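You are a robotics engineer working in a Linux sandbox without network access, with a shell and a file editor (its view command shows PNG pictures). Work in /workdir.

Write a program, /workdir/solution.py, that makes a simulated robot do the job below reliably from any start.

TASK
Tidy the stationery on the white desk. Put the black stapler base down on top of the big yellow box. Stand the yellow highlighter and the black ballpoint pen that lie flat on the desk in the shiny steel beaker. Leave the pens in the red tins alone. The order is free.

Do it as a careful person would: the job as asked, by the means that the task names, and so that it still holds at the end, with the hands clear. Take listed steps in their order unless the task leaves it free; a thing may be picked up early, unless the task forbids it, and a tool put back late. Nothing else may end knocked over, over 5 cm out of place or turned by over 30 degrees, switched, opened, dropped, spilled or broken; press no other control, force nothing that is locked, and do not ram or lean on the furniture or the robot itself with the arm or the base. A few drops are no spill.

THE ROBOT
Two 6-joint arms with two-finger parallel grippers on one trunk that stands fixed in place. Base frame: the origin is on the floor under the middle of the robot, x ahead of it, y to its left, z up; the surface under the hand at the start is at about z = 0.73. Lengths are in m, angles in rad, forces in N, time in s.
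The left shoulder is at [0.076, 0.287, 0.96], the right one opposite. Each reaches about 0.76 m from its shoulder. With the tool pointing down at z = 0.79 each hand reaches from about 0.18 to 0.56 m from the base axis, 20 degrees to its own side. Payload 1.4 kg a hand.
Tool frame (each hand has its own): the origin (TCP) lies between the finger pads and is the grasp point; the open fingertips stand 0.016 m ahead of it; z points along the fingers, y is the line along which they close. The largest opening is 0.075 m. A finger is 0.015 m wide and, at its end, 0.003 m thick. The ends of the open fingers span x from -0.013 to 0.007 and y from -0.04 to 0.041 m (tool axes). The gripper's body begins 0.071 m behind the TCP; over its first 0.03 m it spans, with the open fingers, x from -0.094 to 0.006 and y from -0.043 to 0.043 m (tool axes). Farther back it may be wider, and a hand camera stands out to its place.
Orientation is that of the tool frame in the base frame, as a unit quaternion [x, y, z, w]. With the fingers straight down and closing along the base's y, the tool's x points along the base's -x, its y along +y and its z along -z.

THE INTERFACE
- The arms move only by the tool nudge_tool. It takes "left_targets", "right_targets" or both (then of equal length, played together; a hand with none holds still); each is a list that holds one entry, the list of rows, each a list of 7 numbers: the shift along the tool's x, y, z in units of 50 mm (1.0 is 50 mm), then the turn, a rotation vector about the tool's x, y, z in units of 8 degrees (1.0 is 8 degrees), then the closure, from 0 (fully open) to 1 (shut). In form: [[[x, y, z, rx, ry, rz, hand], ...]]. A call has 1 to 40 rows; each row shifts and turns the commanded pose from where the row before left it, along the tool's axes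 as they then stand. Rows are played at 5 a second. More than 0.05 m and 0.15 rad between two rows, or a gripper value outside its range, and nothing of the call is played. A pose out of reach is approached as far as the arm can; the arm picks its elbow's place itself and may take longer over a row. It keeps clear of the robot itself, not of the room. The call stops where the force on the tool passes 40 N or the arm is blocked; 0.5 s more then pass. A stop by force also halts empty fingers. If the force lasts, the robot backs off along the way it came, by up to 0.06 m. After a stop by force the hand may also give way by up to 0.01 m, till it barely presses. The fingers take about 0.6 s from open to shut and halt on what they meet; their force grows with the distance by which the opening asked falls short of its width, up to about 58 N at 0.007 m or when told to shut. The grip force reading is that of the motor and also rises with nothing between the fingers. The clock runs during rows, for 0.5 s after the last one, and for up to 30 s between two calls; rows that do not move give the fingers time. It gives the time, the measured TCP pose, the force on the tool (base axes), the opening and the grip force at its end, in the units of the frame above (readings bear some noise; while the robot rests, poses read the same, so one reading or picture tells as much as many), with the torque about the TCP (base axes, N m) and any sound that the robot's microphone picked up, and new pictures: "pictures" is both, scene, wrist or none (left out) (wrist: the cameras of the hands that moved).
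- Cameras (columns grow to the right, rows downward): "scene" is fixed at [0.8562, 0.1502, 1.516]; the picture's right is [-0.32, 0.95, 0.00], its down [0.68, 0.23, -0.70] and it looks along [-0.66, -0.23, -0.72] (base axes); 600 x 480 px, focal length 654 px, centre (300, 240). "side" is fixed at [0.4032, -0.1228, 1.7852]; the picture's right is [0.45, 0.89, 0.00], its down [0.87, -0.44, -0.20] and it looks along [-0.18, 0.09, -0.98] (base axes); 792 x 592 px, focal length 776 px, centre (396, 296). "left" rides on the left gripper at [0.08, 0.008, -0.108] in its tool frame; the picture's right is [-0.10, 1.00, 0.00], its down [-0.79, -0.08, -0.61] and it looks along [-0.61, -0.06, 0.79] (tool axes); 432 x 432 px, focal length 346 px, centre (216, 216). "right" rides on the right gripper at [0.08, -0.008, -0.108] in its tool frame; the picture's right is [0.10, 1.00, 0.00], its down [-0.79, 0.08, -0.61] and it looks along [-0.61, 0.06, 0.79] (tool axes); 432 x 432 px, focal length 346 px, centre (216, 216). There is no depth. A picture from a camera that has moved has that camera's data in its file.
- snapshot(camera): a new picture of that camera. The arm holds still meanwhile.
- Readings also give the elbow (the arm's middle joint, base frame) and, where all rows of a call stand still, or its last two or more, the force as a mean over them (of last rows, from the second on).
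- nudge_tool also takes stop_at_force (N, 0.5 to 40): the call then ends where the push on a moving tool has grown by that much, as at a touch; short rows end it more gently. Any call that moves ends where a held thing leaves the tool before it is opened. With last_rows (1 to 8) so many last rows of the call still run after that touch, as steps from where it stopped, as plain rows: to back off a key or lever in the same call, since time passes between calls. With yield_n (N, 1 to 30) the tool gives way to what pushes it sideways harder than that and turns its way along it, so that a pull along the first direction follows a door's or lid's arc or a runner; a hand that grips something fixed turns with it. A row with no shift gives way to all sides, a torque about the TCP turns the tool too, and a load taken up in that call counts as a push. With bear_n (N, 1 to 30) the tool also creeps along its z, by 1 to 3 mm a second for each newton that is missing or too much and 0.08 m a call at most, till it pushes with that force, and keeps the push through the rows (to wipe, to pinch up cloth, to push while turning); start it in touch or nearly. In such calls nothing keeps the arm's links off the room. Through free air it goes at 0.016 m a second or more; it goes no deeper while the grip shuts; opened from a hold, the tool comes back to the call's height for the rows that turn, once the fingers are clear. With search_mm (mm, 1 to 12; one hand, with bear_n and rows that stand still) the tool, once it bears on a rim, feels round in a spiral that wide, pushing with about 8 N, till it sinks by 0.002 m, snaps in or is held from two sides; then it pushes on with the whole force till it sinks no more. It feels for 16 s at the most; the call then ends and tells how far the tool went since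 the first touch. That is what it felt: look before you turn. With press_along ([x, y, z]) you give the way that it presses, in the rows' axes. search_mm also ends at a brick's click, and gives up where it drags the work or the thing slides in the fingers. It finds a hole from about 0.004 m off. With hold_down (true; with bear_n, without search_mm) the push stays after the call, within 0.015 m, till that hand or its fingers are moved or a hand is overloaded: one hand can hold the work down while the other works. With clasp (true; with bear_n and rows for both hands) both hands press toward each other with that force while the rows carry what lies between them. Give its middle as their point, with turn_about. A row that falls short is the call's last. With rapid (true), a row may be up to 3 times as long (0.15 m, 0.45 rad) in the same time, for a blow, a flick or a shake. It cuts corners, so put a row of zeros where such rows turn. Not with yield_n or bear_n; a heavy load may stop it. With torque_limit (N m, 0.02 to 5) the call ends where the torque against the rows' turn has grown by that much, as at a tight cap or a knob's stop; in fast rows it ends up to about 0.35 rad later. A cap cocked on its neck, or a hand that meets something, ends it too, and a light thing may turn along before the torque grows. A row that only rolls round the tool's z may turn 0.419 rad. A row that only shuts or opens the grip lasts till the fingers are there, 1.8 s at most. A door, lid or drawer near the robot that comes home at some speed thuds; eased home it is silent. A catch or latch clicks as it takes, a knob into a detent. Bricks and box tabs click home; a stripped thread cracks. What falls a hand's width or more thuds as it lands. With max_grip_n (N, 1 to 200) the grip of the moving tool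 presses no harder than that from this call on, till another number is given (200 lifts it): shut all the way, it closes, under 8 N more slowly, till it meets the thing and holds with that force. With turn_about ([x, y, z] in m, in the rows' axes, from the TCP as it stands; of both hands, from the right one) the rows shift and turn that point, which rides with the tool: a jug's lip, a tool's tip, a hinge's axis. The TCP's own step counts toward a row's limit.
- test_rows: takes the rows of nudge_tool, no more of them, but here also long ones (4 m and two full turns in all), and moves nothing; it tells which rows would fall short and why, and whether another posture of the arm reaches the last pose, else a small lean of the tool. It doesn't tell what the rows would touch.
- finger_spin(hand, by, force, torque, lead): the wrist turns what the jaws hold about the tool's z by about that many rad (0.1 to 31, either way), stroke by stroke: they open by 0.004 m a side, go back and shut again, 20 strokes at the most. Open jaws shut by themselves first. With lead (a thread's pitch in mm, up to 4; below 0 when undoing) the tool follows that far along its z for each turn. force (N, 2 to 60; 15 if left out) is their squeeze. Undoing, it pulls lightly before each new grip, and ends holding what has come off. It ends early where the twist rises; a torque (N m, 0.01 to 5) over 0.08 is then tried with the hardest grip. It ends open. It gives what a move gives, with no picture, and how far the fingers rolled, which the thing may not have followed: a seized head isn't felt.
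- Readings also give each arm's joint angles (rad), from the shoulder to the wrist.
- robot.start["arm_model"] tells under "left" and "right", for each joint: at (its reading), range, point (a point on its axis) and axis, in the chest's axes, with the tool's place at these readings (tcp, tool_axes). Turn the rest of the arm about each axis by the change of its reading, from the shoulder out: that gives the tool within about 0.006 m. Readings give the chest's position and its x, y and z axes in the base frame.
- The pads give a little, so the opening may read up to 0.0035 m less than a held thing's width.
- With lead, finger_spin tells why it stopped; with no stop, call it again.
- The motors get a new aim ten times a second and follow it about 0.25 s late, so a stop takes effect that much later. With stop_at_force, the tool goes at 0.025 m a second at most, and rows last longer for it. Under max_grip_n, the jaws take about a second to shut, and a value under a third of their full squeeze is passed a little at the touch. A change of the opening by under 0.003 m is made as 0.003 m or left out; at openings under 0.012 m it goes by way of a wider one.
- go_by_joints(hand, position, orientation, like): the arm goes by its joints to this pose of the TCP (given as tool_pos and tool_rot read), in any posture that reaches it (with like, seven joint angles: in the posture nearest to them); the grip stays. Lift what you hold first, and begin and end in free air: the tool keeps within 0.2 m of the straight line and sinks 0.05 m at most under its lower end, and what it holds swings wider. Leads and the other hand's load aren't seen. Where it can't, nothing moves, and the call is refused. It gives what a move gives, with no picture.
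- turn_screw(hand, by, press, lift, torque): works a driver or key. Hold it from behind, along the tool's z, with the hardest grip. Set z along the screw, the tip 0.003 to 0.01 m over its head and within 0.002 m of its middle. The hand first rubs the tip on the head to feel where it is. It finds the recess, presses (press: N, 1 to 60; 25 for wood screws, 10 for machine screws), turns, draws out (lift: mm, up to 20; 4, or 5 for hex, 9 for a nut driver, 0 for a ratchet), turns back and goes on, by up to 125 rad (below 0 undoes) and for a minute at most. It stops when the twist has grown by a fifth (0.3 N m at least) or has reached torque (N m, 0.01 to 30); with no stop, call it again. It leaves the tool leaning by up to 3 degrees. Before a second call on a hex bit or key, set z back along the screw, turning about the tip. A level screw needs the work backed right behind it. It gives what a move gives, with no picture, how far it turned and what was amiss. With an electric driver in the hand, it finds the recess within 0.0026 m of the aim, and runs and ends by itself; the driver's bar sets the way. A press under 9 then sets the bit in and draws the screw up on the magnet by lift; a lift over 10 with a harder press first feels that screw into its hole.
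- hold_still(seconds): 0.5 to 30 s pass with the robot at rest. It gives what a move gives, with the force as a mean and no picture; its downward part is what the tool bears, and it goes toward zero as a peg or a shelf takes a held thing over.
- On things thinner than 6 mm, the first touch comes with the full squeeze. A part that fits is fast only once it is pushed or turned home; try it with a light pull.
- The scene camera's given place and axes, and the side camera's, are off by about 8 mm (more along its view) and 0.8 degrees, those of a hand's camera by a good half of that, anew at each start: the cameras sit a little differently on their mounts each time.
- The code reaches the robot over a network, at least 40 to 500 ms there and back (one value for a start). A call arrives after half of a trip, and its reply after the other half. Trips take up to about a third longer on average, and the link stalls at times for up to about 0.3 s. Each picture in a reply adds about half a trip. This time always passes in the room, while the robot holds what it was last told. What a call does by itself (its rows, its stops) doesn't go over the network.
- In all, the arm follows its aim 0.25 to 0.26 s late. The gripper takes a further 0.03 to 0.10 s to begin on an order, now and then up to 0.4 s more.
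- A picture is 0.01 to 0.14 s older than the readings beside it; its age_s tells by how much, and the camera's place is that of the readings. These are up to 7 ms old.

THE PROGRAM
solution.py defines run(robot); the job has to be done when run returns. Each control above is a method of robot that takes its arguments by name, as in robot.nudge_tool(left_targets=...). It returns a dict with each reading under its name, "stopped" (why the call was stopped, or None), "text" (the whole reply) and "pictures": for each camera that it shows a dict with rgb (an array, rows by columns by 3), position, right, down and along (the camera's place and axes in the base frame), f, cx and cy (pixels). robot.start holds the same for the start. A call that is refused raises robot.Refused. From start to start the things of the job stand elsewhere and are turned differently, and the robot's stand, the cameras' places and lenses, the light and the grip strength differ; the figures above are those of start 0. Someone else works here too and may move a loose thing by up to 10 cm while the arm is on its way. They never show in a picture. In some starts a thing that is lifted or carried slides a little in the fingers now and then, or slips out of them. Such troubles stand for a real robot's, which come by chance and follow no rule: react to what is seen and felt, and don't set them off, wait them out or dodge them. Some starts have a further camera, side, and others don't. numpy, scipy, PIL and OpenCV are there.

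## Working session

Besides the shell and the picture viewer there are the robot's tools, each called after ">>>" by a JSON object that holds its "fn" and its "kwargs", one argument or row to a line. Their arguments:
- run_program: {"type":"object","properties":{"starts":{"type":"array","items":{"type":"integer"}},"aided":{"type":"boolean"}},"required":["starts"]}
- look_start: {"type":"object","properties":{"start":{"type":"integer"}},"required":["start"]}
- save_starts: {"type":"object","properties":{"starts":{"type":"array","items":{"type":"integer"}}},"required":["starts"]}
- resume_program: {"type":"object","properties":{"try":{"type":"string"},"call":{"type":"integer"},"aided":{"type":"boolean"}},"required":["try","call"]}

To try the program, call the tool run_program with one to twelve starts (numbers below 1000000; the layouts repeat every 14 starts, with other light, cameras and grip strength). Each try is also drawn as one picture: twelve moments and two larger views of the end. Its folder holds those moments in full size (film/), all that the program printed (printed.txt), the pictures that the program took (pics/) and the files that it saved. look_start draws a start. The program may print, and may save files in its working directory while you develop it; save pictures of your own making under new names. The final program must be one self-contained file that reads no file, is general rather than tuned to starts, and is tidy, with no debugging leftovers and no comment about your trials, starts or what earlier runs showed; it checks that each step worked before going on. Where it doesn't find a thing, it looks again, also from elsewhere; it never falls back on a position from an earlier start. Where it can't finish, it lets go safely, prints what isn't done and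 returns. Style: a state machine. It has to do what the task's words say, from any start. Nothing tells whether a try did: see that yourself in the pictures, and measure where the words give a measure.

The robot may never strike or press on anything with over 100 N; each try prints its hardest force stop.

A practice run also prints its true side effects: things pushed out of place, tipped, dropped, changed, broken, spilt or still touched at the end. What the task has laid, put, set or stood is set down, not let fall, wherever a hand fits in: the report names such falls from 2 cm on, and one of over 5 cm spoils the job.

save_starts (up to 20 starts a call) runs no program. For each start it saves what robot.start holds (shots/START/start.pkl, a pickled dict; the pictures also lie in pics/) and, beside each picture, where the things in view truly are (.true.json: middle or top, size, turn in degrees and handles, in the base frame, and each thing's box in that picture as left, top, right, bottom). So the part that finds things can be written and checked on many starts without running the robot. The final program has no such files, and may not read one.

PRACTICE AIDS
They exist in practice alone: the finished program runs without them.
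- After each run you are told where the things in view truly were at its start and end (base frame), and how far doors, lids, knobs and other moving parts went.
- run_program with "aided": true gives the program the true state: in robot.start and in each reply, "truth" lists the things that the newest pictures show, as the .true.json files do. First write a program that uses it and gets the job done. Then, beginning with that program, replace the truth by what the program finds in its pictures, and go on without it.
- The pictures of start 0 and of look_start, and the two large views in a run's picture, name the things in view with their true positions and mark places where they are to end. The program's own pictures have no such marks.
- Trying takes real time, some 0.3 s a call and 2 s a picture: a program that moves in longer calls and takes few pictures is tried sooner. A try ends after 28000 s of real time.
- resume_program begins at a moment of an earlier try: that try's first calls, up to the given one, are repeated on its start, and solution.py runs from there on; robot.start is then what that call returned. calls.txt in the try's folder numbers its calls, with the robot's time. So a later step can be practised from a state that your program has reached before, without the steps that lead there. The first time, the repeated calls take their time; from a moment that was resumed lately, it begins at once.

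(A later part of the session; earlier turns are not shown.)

```bash
cd /workdir && cat src/p4_planning.py
```

```text
# ---------------------------------------------------------------------------- planning

PEN_INSET = 0.017
PEN_OPENING = 0.034
PEN_RELEASE = 0.012
PEN_HOVER = 0.028
HOVER = 0.08 * UP
FAR_LIMIT = 0.71
WORST_COST = 25
WELL_SEEN = np.array([-0.045, 0, 0.14])
TRUNK = Pose(np.array([0, 0, 0.88]), np.eye(3)), np.array([0.33, 0.9, 0.09])


def goal_of(thing):
    return BOX if thing is STAPLER else BEAKER


def from_block(pose, size, points):
    """How far the points are outside a block; below zero inside it."""
    beyond = abs(pose.inner(points)) - size / 2
    return length(np.maximum(beyond, 0)) + np.minimum(beyond.max(1), 0)


def from_beaker(pose, points):
    """How far the points are from the beaker's wall, inside or outside it."""
    wall = np.interp(points[:, 2], [DESK, BEAKER_RIM], [0.028, 0.037])
    return np.hypot(length(points[:, :2] - pose.at[:2]) - wall,
                    np.maximum(points[:, 2] - BEAKER_RIM, 0)) - 0.001


def balls_along(one, other, radius, count):
    return np.c_[np.linspace(one, other, count), np.full(count, radius)]


def carried(pose, balls):
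    return np.c_[pose.outer(balls[:, :3]), balls[:, 3]]


@lru_cache
def gripper_balls(opening):
    """The gripper as balls (x, y, z, radius) in the tool frame."""
    levels = np.r_[0.016:-0.076:-0.007]
    back, thick = (np.interp(levels, [-0.058, -0.01, 0.016], values)
                   for values in ([-0.092, -0.03, -0.013], [0.02, 0.008, 0.003]))
    finger = np.vstack([block(np.linspace(x, 0.007, int(-x / 0.012) + 2), (0, y), (z,))
                        for x, y, z in zip(back, thick, levels)]) + [0, opening / 2, 0]
    points = np.vstack([finger, finger * [1, -1, 1]])
    palm = block(np.linspace(-0.079, -0.009, 4), np.linspace(-0.035, 0.035, 4), [-0.086])
    camera = block([-0.01, 0.01], [-0.015, 0.015], [-0.01, 0.01]) + HAND_CAMERA
    return np.vstack([np.c_[part, np.full(len(part), radius)]
                      for part, radius in ((points, 0), (palm, 0.018), (camera, 0.014))])


def thing_balls(thing):
    """A thing as balls in its own frame."""
    if thing is STAPLER:
        return np.vstack([balls_along([-0.06, 0, z], [0.06, 0, z], 0.02, 7) for z in (-0.009, 0.011)])
    end = [(thing.size[0] - thing.size[1]) / 2, 0, 0]
    return balls_along(np.negative(end), end, thing.size[1] / 2, 14)


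def arm_balls(arm, joints, opening):
    tool, capsules = arm.body(joints)
    return np.vstack([carried(tool, gripper_balls(round(opening, 3))),
                      *[balls_along(*capsule, 4) for capsule in capsules[1:]]])


def shortfall(value, wanted):
    """A cost that begins where the value falls below the wanted one and is 4 at zero."""
    return 4 * max(0, 1 - value / wanted) ** 2


class Desk:
    """What is known of the desk: the things' poses, and where other things lie in the way."""

    def __init__(self, poses, views):
        self.poses = poses
        bodies = [bulk(THINGS[name], pose) for name, pose in poses.items()]
        plans = [view.plan(DESK + 0.005, view.without(bodies)) for view in views]
        seen = sum(plan['seen'] for plan in plans)
        bare = sum(plan['seen'] * (1 - plan['other']) for plan in plans)
        taken = (bare < 0.4 * seen).astype(np.uint8)
        taken = cv2.morphologyEx(taken, cv2.MORPH_CLOSE, np.ones((7, 7)))
        off_desk = (taken[:, abs(GRID[0, :, 1]) < 0.25].mean(1) > 0.6) & (GRID[:, 0, 0] < 0.45)
        edge = np.flatnonzero(off_desk).max(initial=0)
        places = np.c_[GRID.reshape(-1, 2), np.full(taken.size, DESK)]
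        shaded = np.any([from_block(pose, THINGS[name].size, places) < 0.022
                         for name, pose in poses.items()], 0).reshape(taken.shape)
        taken[:edge + 6] = 0
        _, blobs = cv2.connectedComponents(cv2.morphologyEx(taken, cv2.MORPH_OPEN, np.ones((3, 3))))
        solid = np.bincount(blobs.ravel(), (np.where(shaded, -0.5, 1) * (blobs > 0)).ravel()) > 20
        taken = solid[blobs].astype(np.uint8)
        self.gap = CELL * cv2.distanceTransform(1 - taken, cv2.DIST_L2, 5)
        depth = CELL * cv2.distanceTransform(taken, cv2.DIST_L2, 5)
        self.clutter = DESK + np.minimum(0.04, 0.017 + 0.6 * depth)
        self.bare = self.gap > 0.01
        self.bare[:edge] = False

    def note(self, thing, pose):
        """Notes where a thing is now, with what it holds, and gives how far its ends have moved."""
        before = self.poses.get(thing.name, pose)
        if thing is BEAKER:
            pose = Pose(pose.at, before.axes)
        elif pose.axes[:, 0] @ before.axes[:, 0] < 0:
            pose = pose.slid([0, 0, np.pi])
        for other in (STAPLER, *PENS):
            if goal_of(other) is thing and self.done(other):
                self.poses[other.name] = pose.then(before.inverse()).then(self.poses[other.name])
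        self.poses[thing.name] = pose
        ends = np.outer([-0.5, 0.5], [thing.size[0], 0, 0])
        return length(pose.outer(ends) - before.outer(ends)).max()

    def done(self, thing):
        """Whether a pen stands in the beaker, or the stapler on its base on the box."""
        pose, goal = self.poses.get(thing.name), self.poses.get(goal_of(thing).name)
        if pose is None or goal is None:
            return False
        if thing in PENS:
            return abs(pose.axes[2, 0]) > 0.7 and length(pose.at[:2] - goal.at[:2]) < 0.03
        return pose.axes[2, 2] > 0.9 and pose.at[2] > BOX_TOP and length(pose.at[:2] - goal.at[:2]) < 0.025

    def room(self, balls, ignore=()):
        """The least distance between these balls and anything on or round the desk."""
        points, cells = balls[:, :3], cell_of(balls)
        gaps = [np.maximum(self.gap[cells], points[:, 2] - self.clutter[cells]),
                points[:, 2] - DESK + 0.015, FAR_LIMIT - points[:, 0], from_block(*TRUNK, points)]
        for name, pose in self.poses.items():
            if name not in ignore:
                gaps.append(from_beaker(pose, points) if name == BEAKER.name
                            else from_block(pose, THINGS[name].size, points))
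        return np.min(np.min(gaps, 0) - balls[:, 3])


class Stop(NamedTuple):
    """Where a tool takes or leaves a thing, the shift to where it hovers, and what that costs."""
    cost: float
    tool: Pose
    away: np.ndarray

    @property
    def hover(self):
        return self.tool.shifted(self.away)


def reach_cost(arm, *tools):
    """What it costs to reach these poses; infinite where the arm can't."""
    leeway = min(arm.leeway(arm.joints(tool)) for tool in tools)
    return shortfall(leeway, 0.2) if leeway > 0.02 else np.inf


def stapler_grasps(pose):
    """Tool poses that take the stapler by its sides, with their costs."""
    for turn, tilt, roll, along in product((0, np.pi), range(-30, 31, 10), (0, -7, 7), (0, -0.015, 0.015)):
        axes = (about_z(heading(pose.axes[:, 0]) + turn) @ about_x(roll * DEGREE)
                @ about_y(tilt * DEGREE) @ FINGERS_DOWN)
        at = pose.at + pose.axes[:, 0] * (along + 0.003) + UP * 0.004
        yield (tilt / 25) ** 2 + (roll / 6) ** 2 + (along / 0.015) ** 2, Pose(at, axes)


def pen_grasps(thing, pose):
    """Tool poses that take a pen near one end, fingertips on the desk, with their costs."""
    tips = np.vstack([finger[:4] for finger in fingers(thing.size[1])])
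    floor = pose.at[2] - thing.size[2] / 2
    for end, side, tilt, roll in product((1, -1), (1, -1), (0, 9, 18, 27, 35), range(-21, 22, 7)):
        if side == 1 and tilt > 30:
            continue
        frame = about_z(heading(-end * pose.axes[:, 0])) @ about_x(roll * DEGREE)
        axes = frame @ about_y(-tilt * DEGREE) @ np.diag([side, -side, -1])
        offsets = tips @ axes.T
        pinch = np.average(offsets, 0, np.exp(-offsets[:, 2] / 0.005)) @ frame[:, 0]
        inset = PEN_INSET + (0.008 if end < 0 else 0)
        at = pose.at - frame[:, 0] * (thing.size[0] / 2 - inset + pinch)
        at += frame[:, 2] * (floor - at[2] - offsets[:, 2].min()) / frame[2, 2]
        yield (roll / 12) ** 2 + (tilt / 45) ** 2 + 0.3 * (side < 0) + 0.5 * (end < 0), Pose(at, axes)


def stapler_stops(desk, held):
    """Ways to stand the held stapler on the middle of the box."""
    box = desk.poses[BOX.name]
    for turn, skew in product((0, np.pi), (0, -15, 15, -30, 30)):
        goal = STAPLER.lying(*box.at[:2], heading(box.axes[:, 0]) + turn + skew * DEGREE, BOX_TOP)
        yield Stop((skew / 15) ** 2, goal.then(held.inverse()), UP * 0.03)


def pen_stops(desk, thing, held):
    """Ways to hold a pen, its long end first, just above the beaker's floor."""
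    down = held.axes[:, 0] * np.sign(held.at @ held.axes[:, 0])
    foot = held.at + down * thing.size[0] / 2
    across = np.cross(down, [0, 1, 0])
    across /= length(across)
    in_tool = np.c_[down, np.cross(across, down), across]
    middle = desk.poses[BEAKER.name].at
    shared = any(desk.done(pen) for pen in PENS if pen is not thing)
    asides = [(0, 0), *ring(0.014 if shared else 0.006, 0, 8 if shared else 4)[:, :2]]
    for azimuth, lean in product(range(0, 360, 15), (-15, -8, 0, 8, 15)):
        frame = about_z(azimuth * DEGREE) @ about_y((90 - lean) * DEGREE)
        axes = frame @ in_tool.T
        if axes[2, 2] > 0.01 - down[2]:
            continue
        for gap, aside in product((0.006, 0.012, 0.018, 0.026, 0.036), asides):
            place = np.r_[middle[:2] + aside + frame[:2, 0] * 0.04, BEAKER_FLOOR + gap]
            yield Stop((gap / 0.016) ** 2, Pose(place - axes @ foot, axes),
                       UP * (BEAKER_RIM + PEN_HOVER - place[2]))


def way_in(desk, arm, thing, held, stop):
    """The stop with its hovering place moved to where the pen's foot has most room to enter."""
    ends = stop.tool.then(held).outer(np.outer([-0.5, 0.5], [thing.size[0], 0, 0]))
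    foot = ends[ends[:, 2].argmin()]
    choices = [(-1, stop)]
    for mouth in disc(0.027, BEAKER_RIM, 0.0045) + desk.poses[BEAKER.name].at * [1, 1, 0]:
        aside = (mouth - foot) * [1, 1, 0]
        other = stop._replace(away=stop.away + aside)
        if reach_cost(arm, other.hover) < np.inf:
            room = desk.room(balls_along(mouth + UP * 0.02, mouth, thing.size[1] / 2, 4), [thing.name])
            choices.append((min(room, 0.02) - 0.25 * length(aside), other))
    return max(choices, key=lambda choice: choice[0])[1]


def plan_release(desk, arm, thing, held, joints, limit=np.inf):
    """The best stop at which to let go of a held thing, or None."""
    opening = FULL_OPENING if thing is STAPLER else thing.size[1] + PEN_RELEASE
    best = Stop(limit, None, UP)
    stops = stapler_stops(desk, held) if thing is STAPLER else pen_stops(desk, thing, held)
    for stop in sorted(stops, key=lambda stop: stop.cost):
        if stop.cost >= best.cost:
            break
        cost = stop.cost + reach_cost(arm, stop.tool, stop.hover)
        if cost >= best.cost:
            continue
        there = arm.joints(stop.tool)
        cost += 0.15 * length(there - joints)
        if thing in PENS and cost < best.cost:
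            balls = carried(stop.tool.then(held), thing_balls(thing))
            cost += shortfall(desk.room(balls, [thing.name]), 0.012)
        if cost < best.cost:
            cost += 2 * shortfall(desk.room(arm_balls(arm, there, opening), [thing.name]), 0.012)
        if cost < best.cost:
            best = stop._replace(cost=cost)
    return best if best.tool else None


def plan_grasp(desk, arms, thing):
    """The arm and the stop that are best for taking a thing and leaving it at its goal, or None."""
    pose = desk.poses[thing.name]
    opening = FULL_OPENING if thing is STAPLER else PEN_OPENING
    choices = []
    for arm in arms:
        for cost, tool in stapler_grasps(pose) if thing is STAPLER else pen_grasps(thing, pose):
            cost += reach_cost(arm, tool, tool.shifted(HOVER))
            if cost < WORST_COST:
                room = desk.room(arm_balls(arm, arm.joints(tool), opening), [thing.name])
                choices.append((cost + 2 * shortfall(room, 0.014), arm, tool))
    best, least, tried = None, WORST_COST, []
    for cost, arm, tool in sorted(choices, key=lambda choice: choice[0]):
        held = tool.inverse().then(pose)
        if cost >= least or any(arm is other and np.allclose(held.axes[:, 0], way, atol=0.01)
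                                and length(held.at - at) < 0.008 for other, at, way in tried):
            continue
        tried.append((arm, held.at, held.axes[:, 0]))
        release = plan_release(desk, arm, thing, held, arm.joints(tool), least - cost)
        if release:
            least = cost + release.cost
            best = arm, Stop(least, tool, HOVER)
    return best


def plan_vantage(desk, arm, point):
    """A tool pose from which the hand's camera looks at a point slantwise from above, or None."""
    choices = []
    for yaw, tilt in product(range(-120, 61, 15), (-15, -25, -35)):
        axes = about_z(arm.side * yaw * DEGREE) @ about_y(tilt * DEGREE) @ FINGERS_DOWN
        tool = Pose(point - axes @ WELL_SEEN, axes)
        cost = reach_cost(arm, tool) + ((yaw + 90) / 45) ** 2 + ((tilt + 35) / 15) ** 2
        if cost < WORST_COST and desk.room(arm_balls(arm, arm.joints(tool), FULL_OPENING)) > 0.03:
            choices.append((cost, tool))
    return min(choices, key=lambda choice: choice[0], default=(0, None))[1]


def plan_path(desk, arm, start, goal, opening, load=None):
    """Postures that lead to the goal posture, over what stands in between."""
    thing, held = load or (None, None)
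    best = None
    for first, second in sorted(product((0, 0.04, 0.08, 0.13, 0.18), repeat=2),
                                key=lambda lifts: lifts[0] + 2.5 * lifts[1]):
        corners = [start, arm.joints(arm.pose(start).shifted(UP * first)),
                   arm.joints(arm.pose(goal).shifted(UP * second)), goal]
        if any(lift and arm.leeway(joints) < 0.02 for lift, joints in zip((first, second), corners[1:])):
            continue
        path = np.vstack([np.linspace(one, other, int(abs(other - one).max() / 0.06) + 2)[1:]
                          for one, other in zip(corners, corners[1:])])
        rooms = []
        for joints in (start, *path):
            balls = arm_balls(arm, joints, opening)
            if thing:
                balls = np.vstack([balls, carried(arm.pose(joints).then(held), thing_balls(thing))])
            rooms.append(desk.room(balls, [thing.name] if thing else []))
        lack = min(0.022, rooms[0] - 0.002, rooms[-1] - 0.002) - min(rooms)
        if best is None or lack < best[0]:
            best = lack, path
        if lack <= 0:
            break
    return best[1]
```

```bash
cd /workdir && for s in 14 16 17 18 19 20 21 22 23 25 26 27; do echo "== $s: $(grep -v '^ ' runs/010_start$s/dev.txt | tr '\n' ' ')"; done
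```

```text
== 14: survey inspect choose approach descend take carry lower release inspect choose approach descend take carry lower release inspect choose search inspect choose approach descend take carry lower release inspect choose finish 
== 16: survey inspect choose approach descend take carry lower release inspect choose approach descend take carry lower release inspect choose approach descend take carry lower release inspect choose finish 
== 17: survey inspect choose approach descend take carry lower release inspect choose approach descend take carry lower release inspect choose approach descend take carry lower release inspect choose finish 
== 18: survey inspect choose approach descend take carry lower release inspect choose approach descend take carry lower release inspect choose approach descend take carry lower release inspect choose finish 
== 19: survey inspect choose approach descend take carry lower release inspect choose approach descend take carry lower release inspect choose approach descend take carry lower release inspect choose finish 
== 20: survey inspect choose approach descend aim_anew approach descend take carry lower release inspect choose approach descend take carry lower release inspect choose approach descend aim_anew approach descend take carry lower release inspect choose finish 
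== 21: survey inspect choose approach descend take carry lower release inspect choose approach descend take carry carry lower Trouble: the ballpoint pen has met something. recover put_back recover inspect choose approach descend aim_anew approach descend take carry lower release inspect choose approach descend take carry lower release inspect choose finish 
== 22: survey inspect choose approach descend take carry lower release inspect choose approach descend take carry lower Trouble: the ballpoint pen has met something. recover put_back recover inspect choose approach descend take carry lower release inspect choose approach descend take carry lower release inspect choose finish 
== 23: survey inspect choose approach descend take carry lower release inspect choose approach descend take carry lower release inspect choose approach descend take carry lower release inspect choose finish 
== 25: survey inspect choose approach descend take carry lower release inspect choose approach descend take carry lower release inspect choose search inspect choose approach descend take carry lower release inspect choose finish 
== 26: survey inspect choose approach descend take carry lower release inspect choose approach descend take carry lower release inspect choose approach descend take carry lower release inspect choose finish 
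== 27: survey inspect choose approach descend take carry lower release inspect choose approach descend take carry lower release inspect choose approach descend take carry Trouble: the left hand was stopped: stopped in row 10 (left hand): the held thing left the tool; the commanded pose is now the measured one. recover inspect choose approach descend take carry lower release inspect choose finish 
```

```bash
cd /workdir && ls runs/010_start18 runs/010_start18/film; cat runs/010_start18/dev.txt; cat tools/timeline.py
```

```text
runs/010_start18:
calls.txt
dev.txt
film
film.png
pics
printed.txt
rec.pkl
solution.py

runs/010_start18/film:
00_0s.png
01_17s.png
02_43s.png
03_68s.png
04_88s.png
05_99s.png
06_122s.png
07_130s.png
08_158s.png
09_179s.png
10_200s.png
11_212s.png
survey
inspect
  stock yellow box [0.304 0.315 0.755] 2.00 0.97
  stock stapler [0.322 0.127 0.758] 2.00 0.96
  stock beaker [ 0.416 -0.128  0.785] 1.85 0.91
  stock highlighter [ 0.299 -0.253  0.738] 1.78 0.97
  stock ballpoint pen [0.56  0.286 0.735] 2.00 0.98
choose
  plan highlighter right 3.1
approach
descend
  movement highlighter [ 0.297 -0.252  0.738] 2.00 0.84
  sink [ 3. -0.  2.]
  movement highlighter [ 0.296 -0.252  0.738] 1.89 0.83
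  sink [ 0. -0.  2.]
  sink [-2. -0. -0.]
  movement highlighter [ 0.297 -0.251  0.738] 1.51 0.80
take
  closed 0.0153
carry
  held ['[0.023 0.    0.02 ] 1.01 0.64', '[0.023 0.    0.02 ] 1.01 0.64'] [0.022 0.    0.021]
  movement beaker [ 0.415 -0.128  0.785] 1.38 0.97
  release cost 2.7 [ 0.    -0.003  0.107]
lower
  sink [-0.  0.  0.]
  sink [-0.  0.  0.]
  sink [0. 1. 1.]
  sink [ 0. -1.  2.]
  sink [ 1. -1. -0.]
  sink [ 0. -0. -1.]
  movement beaker [ 0.416 -0.128  0.785] 1.24 0.97
release
inspect
  stock yellow box [0.304 0.315 0.755] 2.69 0.92
  stock stapler [0.322 0.127 0.758] 2.53 0.91
  stock beaker [ 0.415 -0.129  0.785] 2.83 0.88
  stock highlighter None
  standing highlighter [0.96 0.71 0.64]
  stock ballpoint pen [0.56  0.286 0.735] 2.53 0.98
choose
  plan ballpoint pen left 6.4
approach
descend
  movement ballpoint pen [0.558 0.285 0.735] 2.39 0.99
  sink [ 4. -1.  4.]
  movement ballpoint pen [0.558 0.285 0.735] 2.50 0.97
  sink [ 1. -2. -0.]
  sink [-0. -0.  0.]
  movement ballpoint pen [0.558 0.286 0.735] 1.88 0.94
take
  closed 0.0075
carry
  held ['[-0.043  0.     0.036] 0.76 0.92', '[-0.043  0.     0.036] 0.76 0.92'] [-0.038  0.     0.03 ]
  movement beaker [ 0.415 -0.127  0.785] 1.32 0.89
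  release cost 4.4 [0.001 0.002 0.121]
lower
  sink [-0.  0.  6.]
  sink [-1. -1. -0.]
  sink [-1. -2.  3.]
  sink [ 0.  0. -0.]
  sink [ 0. -0. -2.]
  sink [-0.  0.  0.]
  movement beaker [ 0.418 -0.13   0.785] 1.90 0.81
release
inspect
  stock yellow box [0.304 0.315 0.755] 2.00 0.97
  stock stapler [0.322 0.127 0.758] 2.00 0.96
  stock beaker [ 0.416 -0.128  0.785] 2.56 0.78
  standing highlighter [0.83 0.68 0.63]
  stock ballpoint pen None
  standing ballpoint pen [0.63 0.3  0.  ]
choose
  plan stapler left 0.2
approach
descend
  movement stapler [0.323 0.127 0.758] 1.85 0.95
  sink [ 1. -2. -0.]
  movement stapler [0.323 0.127 0.758] 1.65 0.95
  sink [ 2. -1.  1.]
  sink [0. 0. 1.]
  movement stapler [0.323 0.128 0.758] 1.28 0.91
take
  closed 0.034
carry
  held ['[-0.004 -0.     0.003] 1.08 0.72', '[-0.004  0.    -0.001] 1.07 0.76'] [-0.003  0.     0.004]
  movement yellow box [0.304 0.315 0.755] 1.50 0.96
  release cost 0.0 [0.   0.   0.03]
lower
  sink [2. 0. 3.]
  sink [1. 0. 6.]
  movement yellow box [0.304 0.315 0.755] 1.42 0.96
release
inspect
  stock yellow box [0.303 0.315 0.755] 2.86 0.85
  stock stapler [0.304 0.317 0.808] 3.00 0.83
  stock beaker [ 0.415 -0.128  0.785] 1.92 0.74
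  standing highlighter [0.67 0.7  0.7 ]
  standing ballpoint pen [1.34 0.36 0.  ]
choose
finish
import pickle,sys,numpy as np
N={'photo paper box':'box','stapler':'stap','steel beaker':'beak','highlighter':'high','ballpoint pen':'ball'}
for run in sys.argv[1:]:
    st,L=pickle.load(open(f'/workdir/runs/{run}/rec.pkl','rb'));last={};rd=st;print('==',run)
    for i,(n,kw,r) in enumerate([('start',{},st)]+L,-1):
        if 'left_tool_pos' in r: rd=r
        if r.get('stopped'): print(i,'STOP',r['stopped'])
        for t in r.get('truth',[]):
            if t['name'] in N:
                k=N[t['name']];c=np.array(t['centre'])
                if k in last and np.linalg.norm(c-last[k][1])>0.003: print(i,k,'since',last[k][0],last[k][1],'->',c,t.get('yaw'),t.get('tilt'),'t',rd['time_s'],'L',rd['left_tool_pos'],'R',rd['right_tool_pos'])
                last[k]=(i,c)
```

```bash
cd /workdir && for s in 21 22; do echo "== $s"; cat runs/010_start$s/dev.txt | grep -v "stock" | head -90 | tail -68; done
```

```text
== 21
  sink [1. 0. 1.]
  sink [-0. -0.  0.]
  sink [-0.  1. -1.]
  movement beaker [ 0.443 -0.04   0.785] 1.04 0.69
release
inspect
  standing highlighter [0.98 0.97 0.97]
choose
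  plan ballpoint pen left 2.6
approach
descend
  movement ballpoint pen [0.455 0.243 0.735] 1.53 0.97
  sink [ 3. -1.  3.]
  movement ballpoint pen [0.454 0.244 0.735] 1.49 0.97
  sink [ 1. -0.  1.]
  sink [-1.  0.  2.]
  movement ballpoint pen [0.454 0.246 0.735] 1.42 0.88
take
  closed 0.0076
carry
  held ['[0.051 0.    0.004] 0.46 0.63', '[ 0.018 -0.     0.002] 0.47 0.90'] [0.052 0.    0.012]
  movement beaker [ 0.441 -0.04   0.785] 0.29 0.81
  release cost 5.6 [ 0.003 -0.009  0.097]
carry
  held ['[ 0.022 -0.     0.009] 0.61 0.71', '[ 0.022 -0.     0.007] 0.47 0.88'] [ 0.018 -0.     0.002]
  movement beaker [ 0.44  -0.038  0.785] 0.21 0.97
  release cost 5.4 [ 0.007 -0.004  0.097]
lower
  sink [ -5.   1. -14.]
  sink [ 0. -1. -1.]
  sink [ 2. -2. 15.]
Trouble: the ballpoint pen has met something.
recover
put_back
  sink [3. 0. 2.]
  sink [3. 0. 6.]
recover
inspect
  standing highlighter [0.98 0.99]
choose
  plan ballpoint pen left 2.2
approach
descend
  movement ballpoint pen [0.446 0.271 0.735] 1.75 0.97
  sink [ 1. -1.  2.]
  movement ballpoint pen [0.438 0.222 0.735] 1.68 0.72
aim_anew
  movement ballpoint pen [0.431 0.189 0.735] 1.35 0.95
  plan 2.2
approach
descend
  movement ballpoint pen [0.431 0.187 0.735] 1.83 0.97
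  sink [3. 0. 4.]
  movement ballpoint pen [0.432 0.187 0.735] 1.75 0.97
  sink [ 1.  1. -1.]
  sink [ 0. -0.  1.]
  movement ballpoint pen [0.432 0.187 0.735] 1.58 0.95
take
  closed 0.0077
carry
  held ['[0.047 0.    0.015] 0.26 0.40', '[ 0.029  0.    -0.009] 0.26 0.80'] [0.047 0.    0.018]
  movement beaker [ 0.44  -0.04   0.785] 0.21 0.75
  release cost 2.0 [-0.003 -0.006  0.121]
lower
  sink [-1.  1. -4.]
  sink [ 1. -1.  3.]
  sink [ 1.  1. 10.]
  sink [-0. -1. -0.]
== 22
  sink [-0.  1.  1.]
  sink [ 0.  1. -2.]
  sink [-1.  0.  0.]
  movement beaker [0.486 0.005 0.785] 1.21 0.65
release
inspect
  standing highlighter [0.88 0.35 0.85]
choose
  plan ballpoint pen left 2.0
approach
descend
  movement ballpoint pen [0.571 0.348 0.735] 1.25 0.96
  sink [ 3. -1.  3.]
  movement ballpoint pen [0.571 0.347 0.735] 1.18 0.96
  sink [ 1.  1. -2.]
  sink [ 1. -0.  1.]
  movement ballpoint pen [0.571 0.347 0.735] 1.14 0.96
take
  closed 0.0078
carry
  held ['[0.051 0.    0.01 ] 0.75 0.92', '[0.05 0.   0.01] 0.75 0.92'] [0.05  0.    0.009]
  movement beaker [0.485 0.004 0.785] 0.90 0.90
  release cost 1.3 [ 0.001 -0.01   0.127]
lower
  sink [-0.  1. -1.]
  sink [-0. -1.  0.]
  sink [ 4. -4. 18.]
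Trouble: the ballpoint pen has met something.
recover
put_back
  sink [-0. -1.  3.]
  sink [1. 0. 2.]
recover
inspect
  standing highlighter [0.81 0.86]
choose
  plan ballpoint pen left 2.6
approach
descend
  movement ballpoint pen [0.572 0.347 0.735] 1.22 0.96
  sink [ 3. -2.  4.]
  movement ballpoint pen [0.571 0.348 0.735] 1.18 0.97
  sink [ 3. -0.  0.]
  sink [1. 1. 1.]
  movement ballpoint pen [0.571 0.348 0.735] 1.14 0.96
take
  closed 0.0078
carry
  held ['[ 0.049 -0.     0.014] 0.22 0.82', '[ 0.029 -0.    -0.003] 0.28 0.81'] [ 0.049 -0.     0.009]
  movement beaker [0.485 0.003 0.785] 1.11 0.94
  release cost 2.1 [ 0.006 -0.001  0.121]
lower
  sink [ 1. -0. -1.]
  sink [-0.  1. -0.]
  sink [ 0. -0.  0.]
  sink [ 1. -1.  0.]
  sink [-1. -0. -0.]
  sink [-1.  1. -1.]
  movement beaker [0.486 0.003 0.785] 1.51 0.79
release
inspect
  standing highlighter [0.55 0.45 0.73]
  standing ballpoint pen [0.53 0.   0.  ]
choose
  plan stapler left 0.2
approach
descend
  movement stapler [0.305 0.028 0.758] 1.78 0.94
```

```bash
cd /workdir && for s in 14 25; do echo "== $s"; cat runs/010_start$s/dev.txt | grep  -E "stock|standing|search|choose|release" | head -60; done; ls runs/010_start14/pics | head -5; ls runs/010_start25/pics | head -5
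```

```text
== 14
  stock yellow box [0.358 0.229 0.755] 2.00 0.97
  stock stapler [0.264 0.057 0.758] 2.00 0.89
  stock beaker [ 0.43  -0.053  0.785] 2.00 0.84
  stock highlighter [ 0.357 -0.32   0.738] 2.00 0.98
  stock ballpoint pen [0.431 0.089 0.735] 2.00 0.98
choose
  release cost 2.7 [ 0.    -0.003  0.107]
release
  stock yellow box [0.359 0.229 0.755] 2.58 0.98
  stock stapler [0.264 0.058 0.758] 2.94 0.87
  stock beaker [ 0.43  -0.053  0.785] 2.71 0.80
  stock highlighter None
  standing highlighter [0.87 0.93 0.93]
  stock ballpoint pen [0.431 0.089 0.735] 2.00 0.98
choose
  release cost 2.8 [-0.003  0.004  0.115]
release
  stock yellow box [0.358 0.229 0.755] 2.00 0.97
  stock stapler [0.264 0.057 0.758] 2.00 0.89
  stock beaker [ 0.43  -0.054  0.785] 2.69 0.71
  standing highlighter [0.87 1.   0.96]
  stock ballpoint pen None
  standing ballpoint pen [0.   0.33 0.  ]
choose
search
  stock yellow box [0.359 0.229 0.755] 6.32 0.96
  stock stapler [0.263 0.057 0.758] 4.04 0.82
  stock beaker [ 0.43  -0.054  0.785] 5.14 0.79
  standing highlighter [0.85 0.   0.   0.   0.   0.   0.   0.   0.68 0.   0.   0.92 0.61 0.
  stock ballpoint pen None
  standing ballpoint pen [0.   0.   0.   0.   0.   0.   0.   0.   1.43 0.   0.   0.   0.   0.
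choose
  release cost 0.0 [0.   0.   0.03]
release
  stock yellow box [0.359 0.229 0.755] 3.00 0.86
  stock stapler [0.362 0.228 0.808] 2.78 0.88
  stock beaker [ 0.43  -0.053  0.785] 1.99 0.76
  standing highlighter [0.7  0.97 0.97]
  standing ballpoint pen [1.17 0.15 0.  ]
choose
== 25
  stock yellow box [0.315 0.295 0.755] 2.00 0.98
  stock stapler [ 0.324 -0.016  0.758] 2.00 0.92
  stock beaker [ 0.441 -0.085  0.785] 1.75 0.87
  stock highlighter [ 0.38  -0.211  0.738] 1.56 0.97
  stock ballpoint pen [0.48  0.227 0.735] 2.00 0.88
choose
  release cost 1.4 [-0.    -0.006  0.115]
release
  stock yellow box [0.315 0.295 0.755] 2.00 0.97
  stock stapler [ 0.325 -0.016  0.758] 2.35 0.94
  stock beaker [ 0.442 -0.084  0.785] 3.00 0.81
  stock highlighter None
  standing highlighter [0.84 0.9  0.99]
  stock ballpoint pen [0.48  0.227 0.735] 2.00 0.89
choose
  release cost 3.2 [-0.009  0.007  0.121]
release
  stock yellow box [0.315 0.295 0.755] 2.00 0.97
  stock stapler [ 0.324 -0.016  0.758] 2.36 0.93
  stock beaker [ 0.441 -0.084  0.785] 2.35 0.92
  standing highlighter [0.96 0.96 0.97]
  stock ballpoint pen None
  standing ballpoint pen [0.07 0.   0.  ]
choose
search
  stock yellow box [0.315 0.295 0.755] 5.60 0.97
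  stock stapler [ 0.324 -0.016  0.758] 5.18 0.91
  stock beaker [ 0.441 -0.084  0.785] 5.24 0.84
  standing highlighter [0.98 0.   0.   0.   0.   0.   0.   0.   0.99 0.   0.   0.96 0.88 0.98
  stock ballpoint pen [0.462 0.186 0.735] 8.19 0.07
  standing ballpoint pen [0.   0.   0.   0.   0.   0.   0.   0.   1.19 0.   0.   0.56 1.17 0.
choose
  release cost 0.0 [0.   0.   0.03]
release
  stock yellow box [0.315 0.295 0.755] 2.96 0.69
  stock stapler [0.313 0.296 0.808] 2.97 0.86
  stock beaker [ 0.441 -0.085  0.785] 1.99 0.84
  standing highlighter [0.54 0.97 0.95]
  standing ballpoint pen [1.05 0.   0.  ]
choose
000_left.json
000_left.png
000_right.json
000_right.png
000_scene.json
000_left.json
000_left.png
000_right.json
000_right.png
000_scene.json
```

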